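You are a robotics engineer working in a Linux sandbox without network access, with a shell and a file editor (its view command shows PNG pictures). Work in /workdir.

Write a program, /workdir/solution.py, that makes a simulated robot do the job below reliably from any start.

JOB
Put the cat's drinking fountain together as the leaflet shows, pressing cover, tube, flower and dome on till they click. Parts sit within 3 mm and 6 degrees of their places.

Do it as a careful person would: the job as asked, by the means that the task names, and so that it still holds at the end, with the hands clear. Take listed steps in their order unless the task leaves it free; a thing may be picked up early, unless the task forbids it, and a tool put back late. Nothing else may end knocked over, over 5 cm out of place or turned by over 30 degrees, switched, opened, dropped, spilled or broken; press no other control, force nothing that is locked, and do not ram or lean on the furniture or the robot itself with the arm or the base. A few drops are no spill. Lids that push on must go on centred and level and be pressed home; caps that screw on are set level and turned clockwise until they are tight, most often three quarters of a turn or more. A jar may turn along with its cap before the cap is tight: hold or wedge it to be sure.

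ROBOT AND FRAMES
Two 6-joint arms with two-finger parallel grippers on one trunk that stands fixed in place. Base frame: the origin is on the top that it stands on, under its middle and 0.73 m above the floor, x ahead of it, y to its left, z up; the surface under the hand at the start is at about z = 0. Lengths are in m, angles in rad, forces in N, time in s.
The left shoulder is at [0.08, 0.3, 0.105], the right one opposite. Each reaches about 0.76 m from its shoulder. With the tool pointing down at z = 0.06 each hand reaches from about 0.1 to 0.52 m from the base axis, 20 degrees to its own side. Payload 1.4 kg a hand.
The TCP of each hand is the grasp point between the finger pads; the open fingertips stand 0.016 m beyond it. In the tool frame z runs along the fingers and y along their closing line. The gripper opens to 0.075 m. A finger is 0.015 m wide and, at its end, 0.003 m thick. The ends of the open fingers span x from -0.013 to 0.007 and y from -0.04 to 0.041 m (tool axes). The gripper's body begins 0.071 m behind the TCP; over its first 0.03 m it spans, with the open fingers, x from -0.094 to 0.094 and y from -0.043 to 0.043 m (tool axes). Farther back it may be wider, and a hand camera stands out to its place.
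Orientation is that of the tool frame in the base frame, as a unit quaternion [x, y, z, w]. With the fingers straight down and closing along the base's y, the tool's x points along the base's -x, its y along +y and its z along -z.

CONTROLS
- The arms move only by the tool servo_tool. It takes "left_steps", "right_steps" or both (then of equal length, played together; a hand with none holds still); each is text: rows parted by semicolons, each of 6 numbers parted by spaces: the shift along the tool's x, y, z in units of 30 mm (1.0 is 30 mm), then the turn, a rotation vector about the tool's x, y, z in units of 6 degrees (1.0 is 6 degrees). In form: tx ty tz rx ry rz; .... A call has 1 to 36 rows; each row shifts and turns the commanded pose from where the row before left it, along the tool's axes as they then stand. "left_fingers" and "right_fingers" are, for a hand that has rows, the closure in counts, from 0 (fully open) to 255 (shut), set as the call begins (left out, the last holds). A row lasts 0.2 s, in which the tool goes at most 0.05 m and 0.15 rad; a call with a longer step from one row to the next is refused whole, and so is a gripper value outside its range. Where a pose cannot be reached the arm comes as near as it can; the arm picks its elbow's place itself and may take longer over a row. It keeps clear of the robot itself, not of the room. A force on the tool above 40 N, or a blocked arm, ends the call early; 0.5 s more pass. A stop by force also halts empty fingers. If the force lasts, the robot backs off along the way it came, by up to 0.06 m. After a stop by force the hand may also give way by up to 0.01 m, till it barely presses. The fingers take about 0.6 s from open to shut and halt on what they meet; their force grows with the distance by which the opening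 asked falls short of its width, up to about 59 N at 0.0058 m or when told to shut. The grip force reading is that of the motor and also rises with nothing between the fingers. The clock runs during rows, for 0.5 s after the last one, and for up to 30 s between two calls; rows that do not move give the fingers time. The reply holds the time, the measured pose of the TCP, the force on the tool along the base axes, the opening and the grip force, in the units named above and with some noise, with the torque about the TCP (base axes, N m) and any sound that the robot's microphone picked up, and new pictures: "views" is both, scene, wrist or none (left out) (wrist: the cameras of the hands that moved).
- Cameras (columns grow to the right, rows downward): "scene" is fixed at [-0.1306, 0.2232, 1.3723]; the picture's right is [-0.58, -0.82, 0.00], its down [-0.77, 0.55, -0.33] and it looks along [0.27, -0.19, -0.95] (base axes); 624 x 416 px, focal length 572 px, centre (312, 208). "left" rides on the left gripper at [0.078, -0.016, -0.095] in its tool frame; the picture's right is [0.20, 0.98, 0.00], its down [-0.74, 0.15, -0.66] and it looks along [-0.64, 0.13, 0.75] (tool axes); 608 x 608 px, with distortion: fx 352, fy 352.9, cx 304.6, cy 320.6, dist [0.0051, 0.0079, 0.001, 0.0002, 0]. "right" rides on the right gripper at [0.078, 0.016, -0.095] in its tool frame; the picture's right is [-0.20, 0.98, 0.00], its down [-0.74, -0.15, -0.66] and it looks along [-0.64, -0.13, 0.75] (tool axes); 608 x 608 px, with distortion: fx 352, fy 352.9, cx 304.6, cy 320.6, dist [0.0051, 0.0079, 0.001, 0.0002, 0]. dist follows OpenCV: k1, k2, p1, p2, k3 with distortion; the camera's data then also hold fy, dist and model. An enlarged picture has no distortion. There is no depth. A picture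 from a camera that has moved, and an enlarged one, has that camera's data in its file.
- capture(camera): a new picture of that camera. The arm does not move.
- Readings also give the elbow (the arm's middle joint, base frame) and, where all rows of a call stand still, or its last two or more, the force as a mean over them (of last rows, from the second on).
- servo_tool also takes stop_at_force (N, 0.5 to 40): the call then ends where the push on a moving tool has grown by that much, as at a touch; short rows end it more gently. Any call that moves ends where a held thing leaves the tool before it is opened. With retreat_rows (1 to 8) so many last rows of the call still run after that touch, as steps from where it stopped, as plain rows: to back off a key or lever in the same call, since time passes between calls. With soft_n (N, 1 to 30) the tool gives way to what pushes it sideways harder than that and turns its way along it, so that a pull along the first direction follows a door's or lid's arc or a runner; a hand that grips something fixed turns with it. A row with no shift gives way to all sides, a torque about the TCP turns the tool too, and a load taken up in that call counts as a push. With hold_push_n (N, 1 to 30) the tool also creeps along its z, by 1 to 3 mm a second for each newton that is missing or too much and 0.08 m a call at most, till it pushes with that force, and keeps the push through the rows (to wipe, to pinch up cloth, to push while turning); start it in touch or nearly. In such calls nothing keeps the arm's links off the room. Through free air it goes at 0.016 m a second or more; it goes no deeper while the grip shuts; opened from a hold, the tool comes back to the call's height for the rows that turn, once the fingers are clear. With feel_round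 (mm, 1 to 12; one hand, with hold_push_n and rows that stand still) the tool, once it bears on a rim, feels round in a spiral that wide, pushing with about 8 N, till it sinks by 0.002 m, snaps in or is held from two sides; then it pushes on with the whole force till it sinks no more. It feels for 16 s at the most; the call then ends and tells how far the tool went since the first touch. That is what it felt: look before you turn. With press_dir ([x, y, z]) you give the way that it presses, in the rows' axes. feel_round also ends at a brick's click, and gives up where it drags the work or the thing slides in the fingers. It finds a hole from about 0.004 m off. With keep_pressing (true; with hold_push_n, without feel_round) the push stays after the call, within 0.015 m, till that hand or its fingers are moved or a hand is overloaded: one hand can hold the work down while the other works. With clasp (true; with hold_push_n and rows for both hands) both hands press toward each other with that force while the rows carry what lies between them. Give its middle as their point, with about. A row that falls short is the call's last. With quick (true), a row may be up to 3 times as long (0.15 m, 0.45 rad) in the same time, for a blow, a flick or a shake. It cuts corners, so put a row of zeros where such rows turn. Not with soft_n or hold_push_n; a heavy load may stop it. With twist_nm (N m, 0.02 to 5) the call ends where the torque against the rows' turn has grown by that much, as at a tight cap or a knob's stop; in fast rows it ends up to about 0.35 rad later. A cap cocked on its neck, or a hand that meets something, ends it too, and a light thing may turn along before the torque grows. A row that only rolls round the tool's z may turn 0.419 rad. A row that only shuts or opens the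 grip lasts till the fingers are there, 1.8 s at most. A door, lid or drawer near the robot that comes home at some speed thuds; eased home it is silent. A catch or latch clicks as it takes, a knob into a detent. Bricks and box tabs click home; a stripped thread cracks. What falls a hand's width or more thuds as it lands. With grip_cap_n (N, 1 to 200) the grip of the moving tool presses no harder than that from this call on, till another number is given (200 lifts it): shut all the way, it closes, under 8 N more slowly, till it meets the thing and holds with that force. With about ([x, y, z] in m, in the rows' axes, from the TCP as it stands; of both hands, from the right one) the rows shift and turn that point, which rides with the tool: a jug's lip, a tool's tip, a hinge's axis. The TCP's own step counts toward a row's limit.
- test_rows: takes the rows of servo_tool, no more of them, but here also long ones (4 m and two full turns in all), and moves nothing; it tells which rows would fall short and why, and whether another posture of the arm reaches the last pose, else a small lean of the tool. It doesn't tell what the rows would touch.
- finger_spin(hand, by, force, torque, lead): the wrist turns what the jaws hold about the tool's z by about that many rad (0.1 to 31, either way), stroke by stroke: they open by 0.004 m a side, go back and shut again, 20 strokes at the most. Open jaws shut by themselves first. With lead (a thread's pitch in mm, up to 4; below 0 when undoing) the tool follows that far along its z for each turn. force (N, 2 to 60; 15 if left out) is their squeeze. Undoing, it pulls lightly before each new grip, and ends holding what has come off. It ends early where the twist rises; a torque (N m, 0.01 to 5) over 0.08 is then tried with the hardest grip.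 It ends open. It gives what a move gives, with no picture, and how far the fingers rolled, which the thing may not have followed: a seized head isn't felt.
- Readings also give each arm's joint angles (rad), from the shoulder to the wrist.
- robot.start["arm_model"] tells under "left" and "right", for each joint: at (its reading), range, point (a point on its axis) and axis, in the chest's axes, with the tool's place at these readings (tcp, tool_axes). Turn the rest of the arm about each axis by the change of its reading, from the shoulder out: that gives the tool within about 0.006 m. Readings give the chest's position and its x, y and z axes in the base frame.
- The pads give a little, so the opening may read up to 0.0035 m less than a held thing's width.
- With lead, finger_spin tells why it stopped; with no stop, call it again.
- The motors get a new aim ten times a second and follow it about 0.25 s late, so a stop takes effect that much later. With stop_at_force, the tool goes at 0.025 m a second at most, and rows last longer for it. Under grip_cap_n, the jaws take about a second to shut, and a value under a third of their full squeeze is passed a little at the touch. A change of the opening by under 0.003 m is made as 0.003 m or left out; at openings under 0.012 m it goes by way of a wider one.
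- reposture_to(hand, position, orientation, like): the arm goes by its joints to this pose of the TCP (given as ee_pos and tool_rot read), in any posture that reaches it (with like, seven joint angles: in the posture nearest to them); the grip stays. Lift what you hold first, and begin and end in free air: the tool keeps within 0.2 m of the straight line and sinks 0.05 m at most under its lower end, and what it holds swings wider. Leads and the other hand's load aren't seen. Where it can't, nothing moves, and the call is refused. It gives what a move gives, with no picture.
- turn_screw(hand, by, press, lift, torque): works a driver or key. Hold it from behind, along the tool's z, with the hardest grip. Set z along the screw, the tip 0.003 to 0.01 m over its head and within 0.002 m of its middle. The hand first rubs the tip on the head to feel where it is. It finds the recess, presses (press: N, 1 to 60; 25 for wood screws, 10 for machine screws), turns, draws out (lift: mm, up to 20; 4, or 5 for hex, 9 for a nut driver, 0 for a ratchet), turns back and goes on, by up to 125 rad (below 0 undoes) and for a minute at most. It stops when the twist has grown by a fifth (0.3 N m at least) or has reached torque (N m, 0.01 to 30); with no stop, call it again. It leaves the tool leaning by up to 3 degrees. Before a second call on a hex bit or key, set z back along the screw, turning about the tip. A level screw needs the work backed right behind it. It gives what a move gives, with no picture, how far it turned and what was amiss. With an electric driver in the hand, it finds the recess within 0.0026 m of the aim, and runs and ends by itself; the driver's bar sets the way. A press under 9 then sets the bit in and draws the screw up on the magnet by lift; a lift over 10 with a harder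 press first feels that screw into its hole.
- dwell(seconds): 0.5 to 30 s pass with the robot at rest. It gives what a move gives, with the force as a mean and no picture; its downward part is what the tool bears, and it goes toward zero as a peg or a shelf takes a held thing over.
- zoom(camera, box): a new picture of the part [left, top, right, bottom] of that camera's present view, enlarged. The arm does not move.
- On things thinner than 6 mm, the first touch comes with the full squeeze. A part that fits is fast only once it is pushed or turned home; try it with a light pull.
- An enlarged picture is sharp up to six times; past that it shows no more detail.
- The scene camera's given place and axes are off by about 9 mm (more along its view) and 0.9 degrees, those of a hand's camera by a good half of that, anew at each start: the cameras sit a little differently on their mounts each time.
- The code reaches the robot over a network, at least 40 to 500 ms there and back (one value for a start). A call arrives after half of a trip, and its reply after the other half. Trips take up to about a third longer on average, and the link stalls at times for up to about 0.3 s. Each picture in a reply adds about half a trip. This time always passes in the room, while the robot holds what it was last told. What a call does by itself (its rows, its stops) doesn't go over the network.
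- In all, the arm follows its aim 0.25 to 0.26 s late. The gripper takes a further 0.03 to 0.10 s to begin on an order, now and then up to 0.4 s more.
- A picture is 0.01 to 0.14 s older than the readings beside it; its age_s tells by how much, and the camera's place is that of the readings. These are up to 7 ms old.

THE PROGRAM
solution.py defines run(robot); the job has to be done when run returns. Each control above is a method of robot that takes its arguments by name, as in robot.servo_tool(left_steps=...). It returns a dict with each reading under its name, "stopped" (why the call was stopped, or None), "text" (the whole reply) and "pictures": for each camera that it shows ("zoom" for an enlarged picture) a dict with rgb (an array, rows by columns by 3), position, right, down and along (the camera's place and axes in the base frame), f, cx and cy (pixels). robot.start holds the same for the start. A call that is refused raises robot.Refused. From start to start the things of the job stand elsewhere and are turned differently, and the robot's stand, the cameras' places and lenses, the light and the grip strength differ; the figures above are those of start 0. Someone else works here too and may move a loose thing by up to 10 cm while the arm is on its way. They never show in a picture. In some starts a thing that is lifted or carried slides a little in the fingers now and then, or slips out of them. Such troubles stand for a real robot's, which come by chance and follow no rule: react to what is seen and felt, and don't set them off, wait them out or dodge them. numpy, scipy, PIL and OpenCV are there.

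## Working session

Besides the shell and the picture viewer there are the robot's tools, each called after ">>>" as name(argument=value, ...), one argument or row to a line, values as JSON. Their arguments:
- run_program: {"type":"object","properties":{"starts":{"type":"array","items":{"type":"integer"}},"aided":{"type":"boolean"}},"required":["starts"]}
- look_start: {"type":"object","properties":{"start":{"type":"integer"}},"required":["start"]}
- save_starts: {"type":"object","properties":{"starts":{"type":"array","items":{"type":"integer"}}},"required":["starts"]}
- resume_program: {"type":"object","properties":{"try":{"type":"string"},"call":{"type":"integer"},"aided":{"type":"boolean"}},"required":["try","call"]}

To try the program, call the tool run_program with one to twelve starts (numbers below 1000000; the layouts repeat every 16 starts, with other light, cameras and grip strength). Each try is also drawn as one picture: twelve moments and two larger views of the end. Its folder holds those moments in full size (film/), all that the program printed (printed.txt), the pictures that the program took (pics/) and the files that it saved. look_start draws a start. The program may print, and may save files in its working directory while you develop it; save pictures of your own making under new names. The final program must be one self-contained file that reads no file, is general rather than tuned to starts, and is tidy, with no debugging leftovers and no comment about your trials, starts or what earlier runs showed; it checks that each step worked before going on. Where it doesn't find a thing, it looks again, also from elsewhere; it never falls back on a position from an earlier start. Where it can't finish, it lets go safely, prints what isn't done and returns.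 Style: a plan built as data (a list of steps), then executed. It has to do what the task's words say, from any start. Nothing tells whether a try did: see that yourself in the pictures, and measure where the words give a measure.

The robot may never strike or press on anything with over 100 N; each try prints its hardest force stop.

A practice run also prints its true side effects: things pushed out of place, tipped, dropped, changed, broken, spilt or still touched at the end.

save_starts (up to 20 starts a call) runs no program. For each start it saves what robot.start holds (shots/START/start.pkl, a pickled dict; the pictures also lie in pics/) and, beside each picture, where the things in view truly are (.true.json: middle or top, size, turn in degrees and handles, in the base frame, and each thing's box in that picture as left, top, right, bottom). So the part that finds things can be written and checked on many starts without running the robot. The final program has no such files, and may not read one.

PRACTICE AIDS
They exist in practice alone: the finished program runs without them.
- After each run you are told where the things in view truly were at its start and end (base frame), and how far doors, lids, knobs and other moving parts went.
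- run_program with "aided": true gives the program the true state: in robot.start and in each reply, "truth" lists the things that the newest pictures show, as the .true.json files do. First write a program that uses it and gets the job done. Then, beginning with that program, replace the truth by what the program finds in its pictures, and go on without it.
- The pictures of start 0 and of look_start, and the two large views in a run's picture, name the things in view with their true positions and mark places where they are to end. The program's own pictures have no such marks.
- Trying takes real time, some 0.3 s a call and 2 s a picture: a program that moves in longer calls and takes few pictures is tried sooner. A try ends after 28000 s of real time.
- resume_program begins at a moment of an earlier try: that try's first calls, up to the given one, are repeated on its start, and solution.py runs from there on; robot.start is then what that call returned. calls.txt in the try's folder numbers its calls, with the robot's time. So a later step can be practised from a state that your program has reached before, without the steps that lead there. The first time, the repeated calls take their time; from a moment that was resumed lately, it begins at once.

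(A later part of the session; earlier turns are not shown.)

```bash
cd /workdir; cat src/70_build.py
```

```text
# ---------------------------------------------------------------- putting parts in place

@dataclass(frozen=True)
class Step:
    """One step of the leaflet. Heights are in mm."""
    part: str
    seat: str               # the thing that the part is lined up with
    height: float           # of the part above its seat, when it is home
    hover: float            # the height above home at which it is lined up
    mouth: float            # the height above home at which it first meets a close fit
    hold: Hold              # how the part is held to put it in place
    spares: tuple = ()      # how it is picked up if it does not stand upright
    click: bool = False     # whether it has to be pressed home
    drop: float = 0         # how far above home it is let go
    guide: str = ""         # what it is lined up with instead, if it hides the seat altogether
    wide: bool = False      # whether it hides both from the camera of the hand that holds it
    elevation: float = 45   # from which the other hand's camera watches (degrees)
    trial: tuple = ()       # the steps of a dry fit that shows which end of the part is its top
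    stays: bool = True      # whether the part is meant to stay there


class Builder(Handler):
    """Lines parts up over their seats, and sets or presses them down."""

    def homes(self, step):
        """The poses in which a step's part is in its place."""
        seat = self.room[step.seat]
        place = carry(seat.pose, Z * step.height * MM)
        if step.part.endswith("filter"):
            sides = [frame(place, seat.pose[:3, :3] @ turn(spin * Z)) @ frame((FILTER_OFFSET + 0.8) * MM * X)
                     for spin in (0, np.pi)]
            taken = [thing.pose for thing in self.room.standing() if thing.kind == "filter" and thing.fitted]
            return [side for side in sides if all(side[:3, 0] @ other[:3, 0] < 0 for other in taken)]
        spins = (80, 90, 100, 260, 270, 280) if step.part == "dish" else range(0, 360, 10)
        return [frame(place, turn(spin * DEG * Z)) for spin in spins]

    def placing(self, arm, step, grip, space):
        """The best home pose for a part so held (None if out of reach), and the hand's room there."""
        homes = self.homes(step)
        tools = np.array([shifted(home, Z * step.drop * MM) @ inverse(grip) for home in homes])
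        postures, eases = within_reach(arm, tools, Z * (step.hover - step.drop + 4) * MM)
        merits = eases - 0.3 * np.abs(postures[:, 5])
        options = [(-np.inf, None, -np.inf, 0)]
        for k in [k for k in np.argsort(-merits)[:8] if eases[k]]:
            clear = space.for_hand(tools[k], step.hold.opening(6)).min()
            options.append((merits[k] + min(clear / (3 * MM), 1), homes[k], clear, eases[k]))
        return max(options, key=lambda option: option[0])[1:]

    def judge(self, step):
        """A test of whether a part in some grip of some arm can be put in place."""
        part, verdicts = self.room[step.part], {}
        spaces = {arm: Space(self.room, arm, [part], alone=True) for arm in self.arms}

        def suits(arm, grip, planned=True):
            grip = part.right_way_up(grip)
            key = arm, tuple((grip if part.shape.fold in (1, 2) else grip[:, 2:]).round(3).flat)
            if key not in verdicts and angle(grip[:3, 2], -Z) < 35 * DEG:
                verdicts[key] = self.placing(arm, step, grip, spaces[arm])[1:]
            clear, at_ease = verdicts.get(key, (-1, 0))
            return clear > 0.5 * MM and at_ease > 0.35 if planned else clear > -2 * MM
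        return suits

    def final_grasp(self, step, pose, suits):
        """The best grasp, if there is one, in which a part at that pose can go straight to its place."""
        grasps = self.grasps(self.room[step.part], pose, step.hold)
        return next((grasp for grasp in grasps if suits(grasp.arm, grasp.grip)), None)

    def first_grasp(self, step, suits):
        """The best grasp of a part where it lies, even if the grip has to be changed afterwards."""
        part = self.room[step.part]
        final = self.final_grasp(step, part.pose, suits)
        if final and final.merit > 1:
            return final
        options = [(final.merit + 0.7, final)] if final else []
        for hold in step.hold, *step.spares:
            handicap = 0.6 if step.spares and hold is step.hold else 0
            options += [(grasp.merit - handicap, grasp) for grasp in self.grasps(part, part.pose, hold)[:1]]
        if not options:
            raise Mishap(f"the {step.part} cannot be reached")
        return max(options, key=lambda option: option[0])[1]

    def pick_up(self, step, suits):
        """Picks a part up with the best grasp that the arms have a way to."""
        for _ in range(25):
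            with suppress(NoWay):
                return self.take(self.room[step.part], self.first_grasp(step, suits))
        raise Mishap(f"there is no way to the {step.part}")

    def change_grip(self, arm, step, suits):
        """Stands the load down where it can be taken better, or passes it to the other hand."""
        def upright_in(_, grip):
            return angle(grip[:3, 2], -Z) < 35 * DEG

        if angle(arm.grip[:3, 2], -Z) < 55 * DEG:
            for pose, posture in islice(self.free_spots(arm), 60):
                final = self.final_grasp(step, pose, suits)
                if final and final.merit > 1.3:
                    with suppress(NoWay):
                        return self.stand_down(arm, pose, posture)
        wishes = [(step.hold, suits), (step.hold, upright_in)]
        wishes += [(hold, lambda *_: True) for hold in (*step.spares, step.hold)]
        if not any(self.hand_over(arm, *wish) for wish in wishes):
            raise Mishap(f"there is no way to get a better grip on the {step.part}")

    def fetch(self, step):
        """Gets a step's part into a hand, in a grip that lets it be put in place; gives the arm."""
        part, suits = self.room[step.part], self.judge(step)
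        for _ in range(8):
            arm = self.holder()
            if arm is None:
                self.seek(part)
                self.pick_up(step, suits)
            elif arm.held is not part:
                self.put_away(arm)
            elif arm.hold == step.hold and suits(arm, arm.grip, planned=False):
                return arm
            else:
                self.change_grip(arm, step, suits)
        raise Mishap(f"the {step.part} cannot be taken in a grip that suits")

    def glance(self, arm, step, guide, thing, pose):
        """Where a picture shows a thing near a pose, counted from where it shows the guide."""
        seat = self.room[step.seat]
        points = np.vstack([surround(thing.shape, pose, 5 * MM), surround(guide.shape, guide.pose, 5 * MM)])
        if seat is self.room.basin:
            points = points[np.linalg.norm(points - pose[:3, 3], axis=1) < 0.045]
        view, others = arm.look(points), self.room.solids(guide, thing)
        view.blockers = [body for body in view.blockers if body[0] is not thing.shape]
        doubt = doubt_of(2.5 * MM, 0.5 * DEG, spin_doubt(guide.shape) / 8, guide.pose[:3, :3],
                         Z * guide.shape.height)
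        base = locate([view], guide.shape, guide.pose, doubt, others + [(thing.shape, pose)])
        doubt = doubt_of((1 if arm.held is thing else 2.5) * MM, 1.5 * DEG, spin_doubt(thing.shape) / 4,
                         pose[:3, :3])
        fit = locate([view], thing.shape, pose, doubt, others + [(guide.shape, base.pose)])
        mouth = carry(seat.pose, Z * (step.height + step.mouth) * MM)
        seen = carry(base.pose @ inverse(guide.pose), mouth)
        counted = frame(mouth, turn(between(base.pose, guide.pose)[5] * Z)) @ shifted(fit.pose, -seen)
        SHOT("compare", view, [(thing.shape, fit.pose), (guide.shape, base.pose)], others, round(fit.support, 2), fit.count, round(base.support, 2), base.count, mouth - seen, between(pose, counted))
        if min(fit.support, base.support) < 0.4 or min(fit.count, base.count) < 25:
            return None
        effect = np.c_[np.eye(3), np.cross(np.eye(3), mouth - guide.pose[:3, 3]).T]
        line = (pose[:3, 3] - view.eye) * 0.008
        doubt = fit.doubt + doubt_of(0.15 * MM, 0.4 * DEG, 0.4 * DEG)
        doubt[:3, :3] += effect @ base.doubt @ effect.T + np.outer(line, line)
        return Fit(counted, fit.support, fit.count, doubt)

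    def glances(self, step, guide, thing):
        """Fits of a standing thing to the guide: first from where the cameras are, then
        from new sides."""
        eyes, targets = [], [(thing.shape, thing.pose)]
        arms = sorted(self.arms, key=lambda arm: np.linalg.norm(arm.tool[:3, 3] - thing.middle))
        for arm, move in (arms[0], False), (arms[1], False), (arms[0], True), (arms[0], True):
            if move:
                self.vantage(arm, targets, 50, eyes, 0.17 + thing.shape.radius)
            camera = arm.camera(arm.tool)
            if camera.share_seen(*targets[0], []) > 0.3 and np.linalg.norm(camera.eye - thing.middle) < 0.32:
                eyes.append(camera.eye)
                yield from filter(None, [self.glance(arm, step, guide, thing, thing.pose)])

    def refer(self, step):
        """Measures how a seat stands to the step's guide, before the part comes to hide it."""
        seat = self.room[step.seat]
        fits = list(islice(self.glances(step, self.room[step.guide], seat), 2))
        pose, _ = fuse(seat.pose, doubt_of([1.5 * MM, 1.5 * MM, 3 * MM], 0.7 * DEG), fits)
        NOTE("refer", len(fits), between(seat.pose, pose))
        seat.pose = shifted(seat.pose, (pose - seat.pose)[:3, 3] * [1, 1, 0])

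    def install(self, arm, step):
        """Takes the held part to its place, sets or presses it down and lets go."""
        if step.trial and not arm.held.top_known:
            raise Mishap(f"it is no longer known which end of the {step.part} is its top")
        home = self.placing(arm, step, arm.grip, Space(self.room, arm, alone=True))[0]
        if home is None:
            raise NoWay(f"the {step.part} cannot be brought to its place")
        fitting = Fitting(self, arm, step, home)
        fitting.arrive()
        try:
            fitting.enter()
            fitting.put_down()
        except Mishap:
            if not (step.click and arm.clicked and arm.held):
                fitting.withdraw()
                raise
        arm.held.fitted = step.stays
        self.release(arm, fitting.home)

    def check(self, step):
        """Makes sure that a part that has been let go sits in its place."""
        part, fits = self.room[step.part], []
        pose = part.pose
        for fit in self.glances(step, self.room[step.seat], part):
            fits.append(fit)
            pose, _ = fuse(part.pose, doubt_of(5 * MM, 5 * DEG, 5 * DEG), fits)
            miss = between(part.pose, pose)
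            NOTE("check", miss)
            if np.linalg.norm(miss[:3]) < 2.4 * MM and np.linalg.norm(miss[3:5]) < 3.5 * DEG:
                part.pose = nudged(part.pose, miss * np.eye(6)[5])
                return
        part.pose, part.fitted = pose, False
        raise Mishap(f"the {step.part} does not sit in its place")

    def in_place(self, step):
        """Whether a step's part is known to be about where the step puts it."""
        part = self.room[step.part]
        middle = carry(self.homes(step)[0], Z * part.shape.height / 2)
        return part.pose is not None and np.linalg.norm(part.middle - middle) < 7 * MM

    def gauge(self, step):
        """How far above home (mm) a part lies on a slim seat, as seen from low down on all sides."""
        part, seat = self.room[step.part], self.room[step.seat]
        targets, others = [(thing.shape, thing.pose) for thing in (part, seat)], self.room.solids(part, seat)
        eyes, heights = [], []
        for arm in self.arms * 4:
            with suppress(NoWay):
                self.vantage(arm, targets, 20, eyes)
                view = arm.look(np.vstack([surround(*target, 5 * MM) for target in targets]))
                eyes.append(view.eye)
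                top = locate([view], part.shape, part.pose, doubt_of(2 * MM, 1.5 * DEG, 2 * DEG), others)
                under = frame(top.pose[:3, 3] - Z * step.height * MM)
                doubt = doubt_of([0.2 * MM, 0.2 * MM, 2 * MM], 0.3 * DEG, pivot=Z * seat.shape.height)
                foot = locate([view], seat.shape, under, doubt, [*others, (part.shape, top.pose)])
                SHOT("gauge", view, [(part.shape, top.pose), (seat.shape, foot.pose)], others, top.support, top.count, foot.support, foot.count, float((under - foot.pose)[2, 3] / MM), "elev", float(np.arcsin(unit(view.eye - foot.pose[:3, 3])[2]) / DEG), between(part.pose, top.pose))
                if min(top.support, foot.support) > 0.45 and foot.count > 60:
                    heights.append((under - foot.pose)[2, 3] / MM)
            if len(heights) == 4:
                break
        if len(heights) < 2 or abs(np.median(heights)) > 2.5:
            self.seek(part)
            raise Mishap(f"the {step.part} does not lie on the {step.seat}")
        return np.median(heights)

    def find_top(self, stand, probe):
        """Finds out which end of a part has the catch for another, as its ends look alike. The
        part is stood up and the other laid on it loosely; a catch holds that a little higher."""
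        part = self.room[stand.part]
        if not self.in_place(stand):
            self.install(self.fetch(stand), stand)
        if not self.in_place(probe):
            self.seek(part)
            if not self.in_place(stand):
                raise Mishap(f"the {stand.part} does not stand on the {stand.seat}")
            part.pose = frame([*part.middle[:2], BOARD_TOP])
            self.install(self.fetch(probe), probe)
        caught = self.gauge(probe) > CATCH_HEIGHT
        self.pick_up(probe, self.judge(probe))
        self.put_away(self.holder())
        part.pose, part.top_known = part.pose @ part.shape.flips[0 if caught else 1], True

    def attempt(self, step, number):
        """One try at a step. After a mishap the fountain may have moved, or the grip be a bad one."""
        part, holder = self.room[step.part], self.holder()
        if holder and number % 3 == 0:
            self.put_away(holder)
        if number:
            with suppress(Mishap):
                self.follow_fountain(self.room[step.guide or step.seat])
        if not part.fitted:
            if step.trial and not part.top_known:
                self.find_top(*step.trial)
            if step.guide and not self.holder():
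                self.refer(step)
            self.install(self.fetch(step), step)
        if not step.click:
            self.check(step)

    def build(self, step):
        """Does one step, trying again after a mishap; tells whether it was done."""
        for arm in self.arms:
            arm.failures = []
        for number in range(ATTEMPTS):
            try:
                self.attempt(step, number)
                return True
            except Mishap as mishap:
                print(f"{step.part}: {mishap}")
        return False

    def finish(self):
        """Stands down whatever is still held, and takes both hands clear."""
        for _ in range(3):
            with suppress(Mishap):
                if self.holder():
                    self.put_away(self.holder())
        for arm in self.arms * 2:
            with suppress(Mishap):
                self.park(arm)


class Fitting:
    """Brings a held part exactly over its home, and down into it. Heights count from home, in mm."""

    def __init__(self, builder, arm, step, home):
        self.builder, self.arm, self.step, self.home = builder, arm, step, home
        self.part, self.guide = arm.held, builder.room[step.guide or step.seat]
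        self.grip = arm.grip        # takes up the arm's own error as well, as the seat shows it
        self.doubt = doubt_of(3 * MM, 0.7 * DEG, 1 * DEG)
        arm.clicked = False

    @property
    def pose(self):
        return self.arm.tool @ self.grip

    @property
    def height(self):
        return (self.pose - self.home)[2, 3] / MM

    def tool_at(self, height):
        return shifted(self.home, Z * height * MM) @ inverse(self.grip)

    def arrive(self):
        """Takes the part above its place, and the other hand's camera to where it sees both."""
        arm, step = self.arm, self.step
        over = arm.true.solve(self.tool_at(step.hover + 3))[0][0]
        self.builder.travel(arm, over, [self.tool_at(step.drop)])
        arm.measure_grip()
        self.grip = arm.grip
        arm.settle(self.tool_at(step.hover), 2 * MM)
        eyes, seen = [] if step.wide else [arm.camera(arm.tool).eye], []
        for _ in range(1 + step.wide):
            self.watch(eyes)
            eyes.append(arm.other.camera(arm.other.tool).eye)
            seen.append(self.measure())
        if not any(seen):
            raise Mishap(f"the {step.part} and its seat cannot be seen")

    def watch(self, eyes):
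        """Takes the other hand to where it sees part and guide, and is not in the way down."""
        arm, targets = self.arm, [(self.part.shape, self.pose), (self.guide.shape, self.guide.pose)]
        down = arm.true.solve(self.tool_at(self.step.drop - 10), arm.posture)[0][0]
        for _ in range(4):
            self.builder.vantage(arm.other, targets, self.step.elevation, eyes, 0.22)
            if arm.obstacle([*(arm.posture + 1.5 * SHAKE[:2, None]), arm.posture, down]) is None:
                return
            arm.other.failures.append(arm.other.posture)

    def measure(self):
        """Looks how the part stands to its seat; tells whether that could be seen."""
        arm, step = self.arm, self.step
        fits = [self.builder.glance(viewer, step, self.guide, self.part, arm.tool @ arm.grip)
                for viewer in ([arm.other] if step.wide else [arm.other, arm])]
        if not all(fits):
            self.mind_slide()
        fits = list(filter(None, fits))
        pose, doubt = fuse(self.pose, self.doubt, fits)
        NOTE("measure", between(self.pose, pose), "to home", between(self.home, pose))
        self.grip, self.doubt = inverse(arm.tool) @ pose, doubt + doubt_of(0.5 * MM, 0.2 * DEG, 0.2 * DEG)
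        if self.part.shape.fold != 1:
            self.home = frame(self.home[:3, 3], levelled(pose)[:3, :3])
        return bool(fits)

    def mind_slide(self):
        """Looks whether the part has slid in the fingers, and allows for that."""
        arm, before = self.arm, self.arm.grip
        arm.measure_grip()
        slide = between(before, arm.grip)
        if np.linalg.norm(slide[:3]) > 2.5 * MM or angle(before[:3, 2], arm.grip[:3, 2]) > 3.5 * DEG:
            self.grip = self.grip @ inverse(before) @ arm.grip
            self.doubt = self.doubt + doubt_of(2 * MM, 1 * DEG, 1 * DEG)
        else:
            arm.grip = before

    def hover(self, height, mouth):
        """Holds the part at a height from which the shoulder alone would swing it to the mouth."""
        arm = self.arm

        def goal():
            posture = arm.true.solve(self.tool_at(mouth), arm.posture)[0][0]
            return arm.true.pose(posture - arm.tip_down((height - mouth) * MM))

        for tries in range(7):
            arm.settle(goal(), 0.75 * MM, self.grip)
            self.measure()
            miss = arm.miss(goal(), self.grip)
            NOTE("miss", miss)
            if max(np.hypot(*miss[:2]) / MM, np.linalg.norm(miss[3:]) / (1.6 * DEG)) < 0.75 + 0.1 * tries:
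                return
        raise Mishap(f"the {self.step.part} cannot be lined up")

    def enter(self):
        """Lowers the part into the mouth of its seat. Only the shoulder moves for that, as the
        other joints would slip sideways; if the part lands on the rim it is lined up anew."""
        arm, step = self.arm, self.step
        for _ in range(6):
            self.hover(step.hover, step.mouth)
            swing_down = arm.tip_down(max(self.height - step.mouth + 3, 1) * MM)
            arm.urge(arm.command + swing_down + 0.022 * np.sign(swing_down))
            NOTE("entered", between(self.home, self.pose), arm.force.tolist())
            if not step.hold.squeeze:
                self.mind_slide()
            self.measure()
            level = angle(self.pose[:3, 2], self.home[:3, 2]) < 4.5 * DEG
            if arm.clicked or level and self.height < max(step.mouth - 2.2, 2):
                return
        raise Mishap(f"the {step.part} does not go onto its seat")

    def put_down(self):
        """Takes the part the rest of the way down, and presses ever harder if it has to click."""
        arm, step, point = self.arm, self.step, self.home[:3, 3]
        if self.height > step.drop + 3:
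            arm.glide(self.tool_at(step.drop))
        if step.click:
            with suppress(NoWay):
                self.builder.park(arm.other)
            arm.set_fingers(0, FIRM)
            for force in PUSHES:
                if not arm.clicked:
                    arm.bear(self.tool_at(0), point, force)
                    NOTE("push", force, arm.clicked, between(self.home, self.pose), arm.force.tolist())
            if not arm.clicked:
                raise Mishap(f"the {step.part} does not click")
        if not step.drop:
            arm.bear(self.tool_at(0), point, 4)
        NOTE("set", between(self.home, self.pose), arm.force.tolist())

    def withdraw(self):
        """Lifts the hand straight off the fountain."""
        self.arm.rise(max(self.step.hover + 3 - self.height, 0) * MM)


def SHOT(*a):
    pass


ATTEMPTS = 7
FIRM = 50                           # N of squeeze on a part that is pressed home
PUSHES = range(8, 44, 5)            # N
CATCH_HEIGHT = -0.1                 # mm above home; on its catch the flower lies higher, else lower

FILTER_TAB = Hold(4, 13, 15, 25, (90, 270), 8)
TUBE = Hold(16, 40, 14), (Hold(16, 16, 90), Hold(16, 16, 270), Hold(16, 13, 166))
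FLOWER = Hold(24, 18.5, 18), (Hold(24, 3.5, 180),)
DRY_FIT = (Step("tube", "peg", 0, 20, 14, *TUBE, stays=False),
           Step("flower", "tube", 50, 14, 8, *FLOWER, stays=False))

PLAN = [
    Step("pump", "basin", 8.5, 12, 6, Hold(42, 15, 9)),
    Step("impeller", "pump", 11.4, 23, 14.6, Hold(17.5, 20.5, 12, 15, tuple(range(0, 360, 60))),
         (Hold(10.3, 5.5, 180, 15),), drop=6),
    Step("cover", "pump", 26, 14, 3, Hold(33, 8, 12), (Hold(10, 20, 0),), click=True),
    Step("foam ring", "cover", -20.4, 48, 20.4, Hold(58, 10, 11, 0), drop=15),
    Step("tube", "cover", 14, 15, 10, *TUBE, click=True, trial=DRY_FIT),
    Step("dish", "tube", 1.5, 62, 56.5, Hold(38, 18, 18), wide=True, elevation=20),
    Step("first filter", "dish", 3.5, 27, 10.5, FILTER_TAB),
    Step("second filter", "dish", 3.5, 27, 10.5, FILTER_TAB),
    Step("plate", "tube", 20.8, 43, 30.2, Hold(34, 17.5, 18), guide="basin", wide=True, elevation=35),
    Step("flower", "tube", 50, 14, 8, *FLOWER, click=True, guide="plate"),
    Step("dome", "flower", 18, 14, 8, Hold(32, 7, 18), click=True),
]


def run(robot):
    builder, todo = Builder(robot), list(PLAN)
    try:
        builder.survey()
        while todo and builder.build(todo[0]):
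            todo.pop(0)
    except Mishap as mishap:
        print(mishap)
    builder.finish()
    print("Not done: " + ", ".join(step.part for step in todo) if todo else "The fountain is put together.")
```

```bash
cd /workdir; for s in 112 115 116 119 121 122 124 125 126 127; do echo "== $s"; grep -E "^(pump|impeller|cover|foam ring|tube|dish|first filter|second filter|plate|flower|dome):|STEP|Not done|put together" runs/039_start$s/notes.txt | cut -c1-160; done; cat dev/x7.py
```

```text
== 112
#76 t111 STEP survey real 840 cpu 75 rss 374
#122 t226 STEP pump True real 1159 cpu 84 rss 374
#163 t305 STEP impeller True real 1440 cpu 92 rss 374
#213 t408 STEP cover True real 1897 cpu 99 rss 374
#328 t617 STEP foam ring True real 2616 cpu 121 rss 374
#581 t1129 STEP tube True real 4546 cpu 163 rss 374
#627 t1213 STEP dish True real 4825 cpu 170 rss 374
first filter: the first filter does not sit in its place
#742 t1437 STEP first filter True real 5669 cpu 186 rss 374
#787 t1526 STEP second filter True real 5988 cpu 194 rss 374
#838 t1620 STEP plate True real 6320 cpu 205 rss 374
#893 t1734 STEP flower True real 6935 cpu 214 rss 374
#946 t1838 STEP dome True real 7535 cpu 223 rss 374
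== 115
#76 t102 STEP survey real 806 cpu 63 rss 375
#132 t230 STEP pump True real 1189 cpu 73 rss 375
#199 t342 STEP impeller True real 1621 cpu 85 rss 375
#249 t433 STEP cover True real 1970 cpu 92 rss 375
#293 t513 STEP foam ring True real 2228 cpu 98 rss 375
#536 t972 STEP tube True real 3961 cpu 139 rss 375
#575 t1036 STEP dish True real 4207 cpu 146 rss 375
first filter: the first filter does not sit in its place
#671 t1200 STEP first filter True real 4856 cpu 162 rss 375
#762 t1365 STEP second filter True real 5599 cpu 174 rss 375
#814 t1460 STEP plate True real 5920 cpu 183 rss 375
#896 t1606 STEP flower True real 6610 cpu 198 rss 375
#943 t1686 STEP dome True real 7035 cpu 205 rss 375
== 116
#76 t88 STEP survey real 710 cpu 64 rss 371
#120 t175 STEP pump True real 956 cpu 73 rss 371
#168 t248 STEP impeller True real 1220 cpu 83 rss 371
#216 t323 STEP cover True real 1567 cpu 90 rss 371
#260 t395 STEP foam ring True real 1826 cpu 96 rss 371
tube: the fingers did not close on the tube
tube: the tube and its seat cannot be seen
tube: the tube and its seat cannot be seen
tube: the tube and its seat cannot be seen
#527 t845 STEP tube False real 3388 cpu 148 rss 371
== 119
#76 t91 STEP survey real 633 cpu 61 rss 375
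#128 t204 STEP pump True real 1045 cpu 70 rss 375
#190 t320 STEP impeller True real 1424 cpu 83 rss 375
#237 t407 STEP cover True real 1823 cpu 90 rss 375
#279 t470 STEP foam ring True real 2027 cpu 96 rss 375
tube: there is no way to get a better grip on the tube
tube: there is no way to get a better grip on the tube
tube: there is no way to get a better grip on the tube
#575 t1020 STEP tube True real 4117 cpu 200 rss 375
#647 t1142 STEP dish True real 4623 cpu 210 rss 375
#727 t1284 STEP first filter True real 5212 cpu 222 rss 375
#800 t1410 STEP second filter True real 5728 cpu 232 rss 375
#855 t1513 STEP plate True real 6074 cpu 243 rss 375
#920 t1619 STEP flower True real 6585 cpu 255 rss 375
dome: the right arm's push ended early (stopped in row 2 (right hand): the force on the tool passed its limit at 44 N (the readings are from after the stop); th
dome: the fingers did not close on the dome
dome: the right arm's push ended early (stopped in row 2 (right hand): the force on the tool passed its limit at 44 N (the readings are from after the stop); th
#1056 t1870 STEP dome True real 7553 cpu 278 rss 375
== 121
#76 t104 STEP survey real 780 cpu 66 rss 370
#122 t206 STEP pump True real 1075 cpu 76 rss 370
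#163 t282 STEP impeller True real 1333 cpu 85 rss 370
#222 t390 STEP cover True real 1843 cpu 94 rss 370
#262 t462 STEP foam ring True real 2068 cpu 100 rss 370
#462 t813 STEP tube True real 3430 cpu 136 rss 370
#523 t926 STEP dish True real 3832 cpu 145 rss 370
#576 t1017 STEP first filter True real 4207 cpu 154 rss 370
#638 t1134 STEP second filter True real 4673 cpu 166 rss 370
#690 t1232 STEP plate True real 4999 cpu 173 rss 370
flower: the flower does not go onto its seat
#812 t1420 STEP flower True real 5977 cpu 195 rss 370
#872 t1534 STEP dome True real 6509 cpu 205 rss 370
== 122
#76 t119 STEP survey real 931 cpu 83 rss 376
#120 t231 STEP pump True real 1237 cpu 92 rss 376
#158 t308 STEP impeller True real 1492 cpu 99 rss 376
cover: the cover is no longer where it was
#235 t464 STEP cover True real 2080 cpu 112 rss 376
#278 t541 STEP foam ring True real 2326 cpu 118 rss 376
tube: the tube does not stand on the peg
tube: the tube is no longer where it was
tube: the left arm's move ended early (None)
tube: the left arm's move ended early (None)
#579 t1253 STEP tube False real 4519 cpu 287 rss 376
== 124
#76 t91 STEP survey real 802 cpu 83 rss 370
#124 t191 STEP pump True real 1081 cpu 93 rss 370
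#195 t319 STEP impeller True real 1550 cpu 105 rss 370
#246 t408 STEP cover True real 1916 cpu 111 rss 370
#293 t481 STEP foam ring True real 2153 cpu 118 rss 370
#508 t844 STEP tube True real 3599 cpu 154 rss 370
dish: the dish does not go onto its seat
#622 t1024 STEP dish True real 4372 cpu 173 rss 370
#672 t1104 STEP first filter True real 4668 cpu 181 rss 370
#725 t1192 STEP second filter True real 5010 cpu 187 rss 370
#778 t1282 STEP plate True real 5356 cpu 195 rss 370
#830 t1368 STEP flower True real 5809 cpu 202 rss 370
#910 t1492 STEP dome True real 6429 cpu 217 rss 370
== 125
#76 t89 STEP survey real 741 cpu 73 rss 374
#129 t205 STEP pump True real 1091 cpu 82 rss 374
#175 t274 STEP impeller True real 1349 cpu 90 rss 374
#241 t384 STEP cover True real 1819 cpu 100 rss 374
#286 t455 STEP foam ring True real 2040 cpu 106 rss 374
#524 t846 STEP tube True real 3631 cpu 150 rss 374
#577 t940 STEP dish True real 3983 cpu 158 rss 374
#640 t1036 STEP first filter True real 4390 cpu 167 rss 374
#694 t1127 STEP second filter True real 4719 cpu 175 rss 374
#742 t1204 STEP plate True real 5037 cpu 183 rss 374
#793 t1287 STEP flower True real 5498 cpu 190 rss 374
#842 t1373 STEP dome True real 5923 cpu 198 rss 374
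== 126
#76 t102 STEP survey real 811 cpu 82 rss 367
#127 t217 STEP pump True real 1135 cpu 91 rss 367
#171 t297 STEP impeller True real 1426 cpu 99 rss 367
#218 t383 STEP cover True real 1816 cpu 106 rss 367
#265 t466 STEP foam ring True real 2065 cpu 114 rss 367
#498 t899 STEP tube True real 3747 cpu 163 rss 367
dish: the dish does not go onto its seat
#600 t1068 STEP dish True real 4427 cpu 180 rss 367
#651 t1167 STEP first filter True real 4794 cpu 187 rss 367
#742 t1330 STEP second filter True real 5513 cpu 196 rss 367
plate: the plate does not sit in its place
plate: the plate cannot be reached
plate: the plate cannot be reached
plate: the plate cannot be reached
#986 t1773 STEP plate False real 6937 cpu 296 rss 367
== 127
#76 t95 STEP survey real 736 cpu 66 rss 369
#119 t202 STEP pump True real 1021 cpu 73 rss 369
#156 t265 STEP impeller True real 1260 cpu 81 rss 369
#205 t355 STEP cover True real 1686 cpu 87 rss 369
#268 t455 STEP foam ring True real 1994 cpu 98 rss 369
#489 t861 STEP tube True real 3504 cpu 146 rss 369
#532 t934 STEP dish True real 3733 cpu 152 rss 369
first filter: the first filter does not go onto its seat
first filter: the first filter does not go onto its seat
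first filter: the first filter does not go onto its seat
first filter: the first filter does not go onto its seat
#878 t1466 STEP first filter False real 6135 cpu 222 rss 369
second filter: the second filter does not go onto its seat
second filter: the second filter does not go onto its seat
second filter: the second filter does not go onto its seat
def cap(seconds):
    _send=Arm.send
    def send(self,*a,**k):
        if _time.time()-REC.t0>seconds: raise SystemExit
        return _send(self,*a,**k)
    Arm.send=send
def run(robot):
    global ATTEMPTS
    ATTEMPTS=4
    robot=Rec(robot); w=Builder(robot); T=lambda n: robot.truth[n,0]; cap(8400)
    _g=Builder.gauge
    def gauge(self,step):
        h=_g(self,step); up=T('riser tube')['tilt']<90
        print('GAUGE %.2f up %s'%(h,up),T('riser tube')['centre'],T('flower spout')['centre'],T('flower spout')['tilt'])
        return 1 if up else -1
    Builder.gauge=gauge
    out=[]
    try:
        w.survey(); NOTE('STEP survey',usage())
        for t in w.room.things.values(): print('  ',t.kind,'missing' if t.pose is None else _true(t,t.pose))
        checkpoint(w,'survey')
        for step in PLAN:
            ok=w.build(step); NOTE('STEP',step.part,ok,usage()); tr(w.room[step.part].kind); checkpoint(w,step.part)
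            if not ok:
                out.append(step.part)
                if step.part not in('impeller','foam ring','first filter','second filter','flower'): break
                w.finish()
        w.finish()
    except SystemExit: print('TIME UP'); out.append('TIME')
    except Exception: print(_tb.format_exc()); out.append('EXC')
    _bi.print('ENDED',step.part,out,usage())
```

```bash
cd /workdir; cat src/60_handle.py src/55_scout.py
```

```text
# ---------------------------------------------------------------- picking up and handing over

BACK = frame(-0.04 * Z)                 # from a grasp to where the hand waits before it
PITCH_CHANGES = (0, 3, -3, 6, -6, 10, -10, 15, -15, 22, -22, *range(30, 340, 15))


@dataclass(frozen=True)
class Hold:
    """A way to take a thing: across a width (mm) at a height on its axis (mm), best with the tool
    tipped by the pitch (degrees) from straight down that axis."""
    width: float
    height: float
    pitch: float
    squeeze: float = 25         # N; 0 for a soft thing
    spins: tuple = tuple(range(0, 360, 15))
    offset: float = 0

    def opening(self, spare):
        return min((self.width + spare) * MM, FULL_GAP)


@lru_cache(None)
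def grips(kind, hold, top_known):
    """The poses in the tool's axes in which a thing can be so held, and the drawback of each."""
    shape, found, drawbacks = SHAPES[kind], [], []
    place, blocks = np.array([hold.offset, 0, hold.height]) * MM, hand_blocks(round(hold.width + 1))
    for change in PITCH_CHANGES:
        tipped = turn((180 - hold.pitch - change) * DEG * Y)
        for shallow in 0, 2:
            poses = [frame(PAD + shallow * MM * Z) @ inverse(frame(place, turn(spin * DEG * Z) @ tipped)) @ flip
                     for flip in shape.flips[:1 if top_known else 2] for spin in hold.spins]
            if distances(blocks, carry(poses[0], shape.skin), 0).min() > -0.5 * MM:
                found += poses
                drawbacks += [min(abs(change), 360 - change, 20) / 25 + 0.3 * shallow] * len(poses)
    return np.array(found), np.array(drawbacks)


def footing(arm):
    """The pose, in the tool's axes, of the spot on which the load would be stood. If the load
    is held very steeply it is let go a little tipped, so that the hand stays off the board."""
    axis, origin = arm.grip[:3, 2], arm.grip[:3, 3]
    righting = turn(unit(np.cross(axis, -Z)) * max(angle(axis, -Z) - 33 * DEG, 0))
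    depth = np.min((carry(arm.grip, arm.held.shape.corners) - origin) @ righting @ axis)
    return frame(origin + depth * righting @ axis, righting @ arm.grip[:3, :3])


@dataclass
class Grasp:
    arm: Arm
    hold: Hold
    grip: np.ndarray
    opening: float
    posture: np.ndarray         # in which the arm waits before the thing
    merit: float


def ease(linkage, postures):
    """How far postures are from the joints' limits, from 0 (at one) to 1 (well away)."""
    room = np.minimum(postures - linkage.limits[:, 0], linkage.limits[:, 1] - postures)
    return np.clip(room / 0.25, 0, 1).min(-1)


def within_reach(arm, tools, *shifts):
    """For tool poses and each shift of them: the postures, and the least ease (0 if out of reach)."""
    if not len(tools):
        return np.zeros((0, 6)), np.zeros(0)
    postures, reached = arm.true.solve(tools)
    least = ease(arm.true, postures) * reached
    for shift in shifts:
        kept = np.flatnonzero(least)
        moved = tools[kept].copy()
        moved[:, :3, 3] += (np.zeros((len(tools), 3)) + shift)[kept]
        if len(kept):
            others, reached = arm.true.solve(moved, postures[kept])
            least[kept] = np.minimum(least[kept], ease(arm.true, others) * reached)
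    return postures, least


class Handler(Scout):
    """Takes things into the fingers, passes them on and stands them down."""

    def holder(self):
        return next((arm for arm in self.arms if arm.held), None)

    def grasps(self, thing, pose, hold):
        """The ways in which either arm can take a thing at that pose, the best first."""
        options, drawbacks = grips(thing.kind, hold, thing.top_known)
        tools = pose @ np.linalg.inv(options)
        kept = tools[:, 2, 2] < -0.55
        tools, options, drawbacks, found = tools[kept], options[kept], drawbacks[kept], []
        for arm in self.arms:
            ahead = tools[:, :3, 3] - (tools @ BACK)[:, :3, 3]
            hovers, eases = within_reach(arm, tools @ BACK, ahead, ahead + 0.025 * Z)
            merits = eases - drawbacks - 0.3 * (1 + tools[:, 2, 2]) - arm.bad_luck(hovers)
            space = Space(self.room, arm, [thing], alone=True)
            for k in [k for k in np.argsort(-merits) if eases[k]][:250]:
                for spare in 16, 8:
                    clear = space.for_hand(tools[k], hold.opening(spare)).min()
                    if clear > 0.7 * MM:
                        merit = merits[k] + min(clear / (6 * MM), 1) + spare / 32
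                        found.append(Grasp(arm, hold, options[k], hold.opening(spare), hovers[k], merit))
                    if clear > 5 * MM or clear < -8 * MM:
                        break
        return sorted(found, key=lambda grasp: -grasp.merit)

    def take(self, thing, grasp):
        """Closes the fingers on a thing, after a last look at it from close by."""
        arm, shape, giver = grasp.arm, thing.shape, grasp.arm.other
        handed = giver.held is thing
        pose = giver.tool @ giver.grip if handed else thing.pose
        arm.failures.append(grasp.posture)
        arm.set_fingers(grasp.opening)
        tool = pose @ inverse(grasp.grip)
        self.travel(arm, grasp.posture, [tool @ frame(0.002 * Z), shifted(tool, 0.025 * Z * (not handed))])
        arm.settle(tool @ BACK, 3 * MM)
        view = arm.look(surround(shape, pose, 8 * MM))
        view.blockers = [body for body in view.blockers if body[0] is not shape]
        doubt = doubt_of(2.2 * MM, min(3 * DEG, 1 * MM / shape.radius), spin_doubt(shape) / 4,
                         pose[:3, :3], Z * shape.height / 2)
        fit = locate([view], shape, pose, doubt, self.room.solids(thing))
        NOTE("take", thing, fit, [view], between(pose, fit.pose))
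        if fit.support < 0.4:
            raise Mishap(f"the {thing.kind} is no longer where it was")
        tool = fit.pose @ inverse(grasp.grip)
        arm.settle(tool @ frame(-0.016 * Z))
        arm.reach(tool)
        NOTE("reached", between(arm.tool, tool))
        if np.linalg.norm(between(arm.tool, tool)[:3]) < 4.5 * MM:
            arm.close_on(grasp.hold)
        NOTE("gap", arm.gap)
        if abs(arm.gap / MM - grasp.hold.width + 0.5) > 2.6:
            arm.set_fingers(grasp.opening)
            arm.glide(tool @ BACK)
            raise Mishap(f"the fingers did not close on the {thing.kind}")
        arm.failures.pop()
        arm.take_hold(thing, grasp.hold, grasp.grip)
        if handed:
            giver.held = None
            giver.set_fingers(giver.hold.opening(14))
            with suppress(NoWay):
                giver.glide(giver.tool @ BACK)
        else:
            arm.rise(0.022)
        arm.measure_grip()

    def meetings(self, giver, hold, suits):
        """Postures in which the giver can offer its load, each with the other hand's grasp."""
        taker, thing, random = giver.other, giver.held, np.random.default_rng(0)
        blocks = {block for spare in (0, 6, 12) for block in hand_blocks(round(hold.opening(spare) / MM))}
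        skin = np.vstack([hand_skin(round(giver.hold.opening(spare) / MM)) for spare in (0, 14)])
        options, drawbacks = grips(thing.kind, hold, thing.top_known)
        clear = np.array([distances(blocks, carry(grip @ inverse(giver.grip), skin), 5 * MM).min()
                          if suits(taker, grip) else 0 for grip in options])
        options, drawbacks = options[clear > 3 * MM], (drawbacks - clear / (5 * MM))[clear > 3 * MM]
        if not len(options):
            return
        postures = random.uniform(*(giver.told.limits.T + [[0.15], [-0.15]]), (300000, 6))
        poses = giver.true.pose(postures) @ giver.grip
        kept = np.flatnonzero(np.all(np.abs(poses[:, :3, 3] - [0.27, 0, 0.21]) < [0.08, 0.1, 0.06], 1))
        offers, picks = random.choice(kept, 12000), random.integers(len(options), size=12000)
        tools = poses[offers] @ np.linalg.inv(options)[picks]
        kept = tools[:, :3, 2] @ unit(np.array([0.5, -taker.side, -0.8])) > 0.5
        postures, picks, tools = postures[offers[kept]], picks[kept], tools[kept]
        hovers, eases = within_reach(taker, tools @ BACK, (tools - tools @ BACK)[:, :3, 3])
        merits = (eases + ease(giver.true, postures) - drawbacks[picks] - taker.bad_luck(hovers)
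                  - 0.5 * (tools[:, 2, 2] + giver.true.pose(postures)[:, 2, 2]))
        spaces = [Space(self.room, arm, alone=True) for arm in (giver, taker)]
        for k in [k for k in np.argsort(-merits) if eases[k]][:150]:
            apart = np.linalg.norm(giver.bones(postures[k])[:, None] - taker.bones(hovers[k]), axis=2).min()
            clear = min(*spaces[0].for_posture(postures[k]), *spaces[1].for_posture(hovers[k]))
            if apart > 2 * ARM_RADIUS + 0.05 and clear > 0.02:
                yield postures[k], Grasp(taker, hold, options[picks[k]], hold.opening(12), hovers[k], merits[k])

    def hand_over(self, giver, hold, suits):
        """Passes the load to the other hand, in a grip that suits; tells whether there was a way."""
        for posture, grasp in islice(self.meetings(giver, hold, suits), 0, 40, 4):
            NOTE("meeting", posture.round(2).tolist(), grasp.posture.round(2).tolist(), grasp.merit)
            with suppress(NoWay):
                self.park(grasp.arm)
                self.travel(giver, posture)
                giver.measure_grip()
                self.take(giver.held, grasp)
                return True
        return False

    def free_spots(self, arm):
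        """Poses in which the arm can stand its load upright on the board, the handiest first."""
        shape, space = arm.held.shape, Space(self.room, arm, alone=True)
        places = np.mgrid[0.18:0.48:0.02, -0.34:0.35:0.02, BOARD_TOP:1].reshape(3, -1).T
        places = places[np.argsort(np.linalg.norm(places - [0.3, 0.17 * arm.side, 0], axis=1))]
        places = places[space.tree.query(places + Z * 0.01)[0] > min(shape.radius, 0.04) + 0.015]
        for place in places[:120]:
            poses = np.array([frame(place, turn(spin * DEG * Z)) for spin in range(0, 360, 20)])
            tools = poses @ inverse(footing(arm))
            postures, eases = within_reach(arm, frame(0.03 * Z) @ tools, -0.03 * Z)
            for k in np.argsort(0.2 * np.abs(postures[:, 5]) - eases)[:9]:
                corners = carry(poses[k], shape.corners)
                if (eases[k] > 0.3 and np.all(self.room.floor(corners) > 0)
                        and space.tree.query(corners)[0].min() > 0.015
                        and space.for_hand(tools[k], arm.hold.opening(10)).min() > 0.7 * MM
                        and space.for_posture(postures[k]).min() > 0.012):
                    yield poses[k], postures[k]
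                    if shape.fold in (0, 6):
                        break

    def stand_down(self, arm, pose, posture):
        """Stands the load on a free spot."""
        self.travel(arm, posture, [pose @ inverse(footing(arm))])
        arm.measure_grip()
        tool = pose @ inverse(footing(arm))
        arm.settle(shifted(tool, 0.015 * Z), 2 * MM)
        arm.reach(shifted(tool, -0.5 * MM * Z))
        self.release(arm, pose)

    def release(self, arm, pose):
        """Lets go of the load, which stands at that pose, and lifts the hand clear."""
        arm.let_go().pose = pose
        arm.set_fingers(arm.hold.opening(8))
        arm.rise(0.02)

    def put_away(self, arm):
        """Stands the load down wherever it can."""
        for spot in islice(self.free_spots(arm), 12):
            with suppress(NoWay):
                return self.stand_down(arm, *spot)
        raise Mishap(f"there is no place for the {arm.held.kind}")


# ---------------------------------------------------------------- looking round

# Tool poses as (heading toward the other arm, radius, height, outward pitch, roll).
LOOKOUTS = [(-4, .36, .135, 4, 0), (40, .42, .18, 20, 0), (48, .31, .165, 6, 0), (60, .27, .16, 0, 80),
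            (-10, .31, .18, 10, 110), (-20, .19, .16, 0, -45), (10, .23, .16, 0, -80),
            (40, .19, .16, 0, -80), (90, .23, .18, 10, -80), (60, .27, .18, 10, -80),
            (20, .42, .18, 20, -110)]
PARKED = (-5, .26, .16, 0, 0)


class Scout:
    """Moves the two arms through free air and looks at things."""

    def __init__(self, robot):
        self.room = Room()
        self.arms = left, right = Arm(robot, "left"), Arm(robot, "right")
        left.other, right.other = right, left
        self.detours = cycle([(0, 0, 0, 0, 0), (10, -.02, .01, 4, 12), (-8, .02, .01, 4, -12)])

    def travel(self, arm, goal, onward=(), make_way=True):
        """Takes the arm to a posture, round whatever is in the way, provided that it could go on
        from there to the onward tool poses. The other arm may make way."""
        make_way = make_way and not arm.other.held and not self.parked(arm.other)
        onward = [arm.true.solve(tool, goal)[0][0] for tool in onward]
        try:
            route = Space(self.room, arm).route(goal, onward, 1 if make_way else 6)
        except NoWay:
            if not make_way:
                raise
            self.park(arm.other)
            route = Space(self.room, arm).route(goal, onward, 6)
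        legs = [(*sweep(start, end, 0.028), end, end) for start, end in zip(route, route[1:])]
        arm.follow(np.vstack(legs)[:-1])

    def parked(self, arm):
        return np.abs(arm.posture - arm.posture_at(*PARKED)).max() < 0.1

    def park(self, arm):
        if not self.parked(arm):
            self.travel(arm, arm.posture_at(*PARKED), make_way=False)

    def tour(self):
        """Pictures of the whole table from the hands that are free, from other places each time."""
        views, lookouts = [], np.add(LOOKOUTS, next(self.detours))
        for arm in self.arms:
            for lookout in (*lookouts, PARKED) * (not arm.held):
                with suppress(NoWay):
                    self.travel(arm, arm.posture_at(*lookout))
                    views.append(arm.look())
        return views

    def recalibrate(self, views, sightings):
        calibrate(self.arms, [sighting for sighting in sightings if len(sighting[2]) > 1])
        for view in views:
            view.arm.place_view(view)

    def survey(self):
        """Finds all things, and from their pictures the errors of the arms."""
        for arm in self.arms:
            arm.measure_mount()
        views = []
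        for _ in range(3):
            views += self.tour()
            if self.understand(views):
                return
        raise Mishap("the basin or the board is nowhere to be seen")

    def understand(self, views):
        """Makes out the things in the pictures; tells whether basin and board are among them."""
        room, basin, best = self.room, self.room.basin, (None, 0, [])
        basin.pose = None
        top = TopView(views, BOARD_TOP + basin.shape.height)
        for _, (guess,) in top.candidates("basin", top.covered(room.clouds(), True), 3):
            basin.pose = shifted(guess, Z * BOARD_TOP)
            sighting = room.sightings(basin, views, doubt_of([14 * MM, 14 * MM, 8 * MM], 2.5 * DEG))
            best = max(best, sighting, key=lambda option: len(option[2]))
            if len(best[2]) > 5:
                break
        self.recalibrate(views, [best])
        if not (room.find(basin, TopView(views, BOARD_TOP + basin.shape.height), views)
                and room.find(room.board, TopView(views, BOARD_TOP), views)):
            return False
        top = TopView(views, 0.025)
        for thing in room.things.values():
            if thing.shape.radius > 0.05 and thing is not basin:
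                room.find(thing, top, views)
        level = [thing for thing in (room.board, *room.standing()) if angle(thing.pose[:3, 2], Z) < 2 * DEG]
        self.recalibrate(views, [room.sightings(thing, views, doubt_of(4 * MM, 0.8 * DEG, spin_doubt(thing.shape) / 8))
                                 for thing in level])
        for thing in room.board, *room.standing():
            thing.pose = room.examine(thing, thing.pose, views, 3 * MM, 0.5 * DEG).pose
        for thing, height in (room.board, 0), (basin, BOARD_TOP):
            thing.pose = levelled(thing.pose, height)
        room.find_studs(views)
        top = TopView(views, 0.025)
        for thing in room.things.values():
            if thing.pose is None:
                room.find(thing, top, views)
        return True

    def vantage(self, arm, targets, elevation=55, apart=(), distance=0.19):
        """Takes the arm's camera where it has a good view of the targets (shape, pose): from
        about that elevation, and across the lines of sight from the eyes in apart."""
        middle = np.mean([carry(pose, Z * shape.height / 2) for shape, pose in targets], 0)
        cameras = arm.true.pose(arm.lookouts) @ arm.mount
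        outward = cameras[:, :3, 3] - middle
        lines = unit(outward)
        merits = -(((np.linalg.norm(outward, axis=1) - distance) / 0.08) ** 2
                   + (np.arccos(-np.sum(lines * cameras[:, :3, 2], 1)) / (24 * DEG)) ** 4
                   + ((np.arcsin(lines[:, 2]) / DEG - elevation) / 16) ** 2
                   + sum(2.5 * (lines @ unit(eye - middle)) ** 2 for eye in apart)
                   + 1.5 * span(arm.posture, arm.lookouts))
        merits -= 4 * arm.bad_luck(arm.lookouts)
        space, options = Space(self.room, arm), []
        solids = [(shape, pose) for shape, pose in (*self.room.solids(), *targets)
                  if np.linalg.norm(pose[:3, 3] - middle) < 0.15]
        for k in np.argsort(-merits)[:500]:
            if space.for_posture(arm.lookouts[k]).min() > 0.02:
                tool = arm.true.pose(arm.lookouts[k])
                seen = min(arm.camera(tool).share_seen(*target, solids) for target in targets)
                room = space.other_tree.query(carry(tool, hand_skin(75)[::20]))[0].min()
                options.append((merits[k] + 6 * seen + 4 * min(room / 0.06, 1), k))
            if len(options) == 40:
                break
        for _, k in sorted(options, reverse=True)[:4]:
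            try:
                return self.travel(arm, arm.lookouts[k])
            except NoWay:
                continue
        raise NoWay(f"the {arm.name} camera finds no place to look from")

    def nearest_arm(self, place):
        free = [arm for arm in self.arms if not arm.held]
        return min(free, key=lambda arm: np.linalg.norm(arm.told.points[0] - place))

    def inspect(self, thing):
        """Measures a loose thing from close by, from two sides; tells whether it was there."""
        room, shape, arm, views = self.room, thing.shape, self.nearest_arm(thing.middle), []
        for _ in range(2):
            self.vantage(arm, [(shape, thing.pose)], 50, [view.eye for view in views], 0.17 + shape.radius)
            views.append(arm.look(surround(shape, thing.pose, 12 * MM)))
        guesses = [thing.pose, levelled(thing.pose)][:1 + (4 * DEG < angle(thing.pose[:3, 2], Z) < 40 * DEG)]
        fits = [room.examine(thing, guess, views, 3 * MM, min(6 * DEG, 2 * MM / shape.radius))
                for guess in guesses]
        fit = max(filter(None, fits), key=lambda fit: fit.support, default=None)
        if fit is None or fit.support < 0.5:
            NOTE("doubtful", thing, fit, [])
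            guesses = [shifted(pose, thing.middle * [1, 1, 0]) for pose in footprints(thing.kind)[1]]
            other = room.best_way(thing, guesses, views)
            if other and (fit is None or other.support > fit.support + 0.04):
                fit, thing.top_known = other, False
        NOTE("inspect", thing, fit, views[-1:])
        if fit is None or fit.support < 0.42:
            thing.pose, thing.top_known = None, False
            return False
        thing.pose = fit.pose
        return True

    def follow_fountain(self, guide):
        """Measures anew where the fountain stands: by the guide or, if that is not about where
        it was, by the largest part in sight."""
        room, shift = self.room, np.zeros(3)
        built = {thing: thing.pose for thing in room.standing() if thing.fitted or thing is room.basin}
        try:
            if not self.inspect(guide):
                guide.pose, guide = built[guide], room["plate"] if room["plate"] in built else room.basin
                self.seek(guide)
            found = (guide.pose - built[guide])[:3, 3] * [1, 1, 0]
            NOTE("fountain", found)
            shift = found * (np.linalg.norm(found) > 2 * MM + 0.06 * guide.shape.radius)
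        finally:
            for thing, pose in built.items():
                thing.pose = shifted(pose, shift)

    def look_about(self, place):
        """Pictures of the surroundings of a place, from three sides."""
        arm, views = self.nearest_arm(place), []
        for _ in range(3):
            with suppress(NoWay):
                self.vantage(arm, [(SHAPES["plate"], frame(place * [1, 1, 0]))], 70,
                             [view.eye for view in views[::2]], 0.3)
                views += [arm.look(), arm.look(surround(SHAPES["plate"], frame(place * [1, 1, 0]), 0.035))]
        return views

    def seek(self, thing):
        """Makes sure of where a loose thing is, looking farther and farther afield if need be."""
        if thing.pose is not None:
            thing.last_seen = thing.middle
            if self.inspect(thing):
                return
        for near in [True] * (thing.last_seen is not None) + [False]:
            views = self.look_about(thing.last_seen) if near else self.tour()
            for fit in self.room.suspects(thing, TopView(views, 0.02), views)[:3]:
                thing.pose = fit.pose
                NOTE("suspect", thing, fit, [])
                if self.inspect(thing):
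                    return
        raise Mishap(f"the {thing.kind} is nowhere to be seen")


def NOTE(*a):
    pass
```

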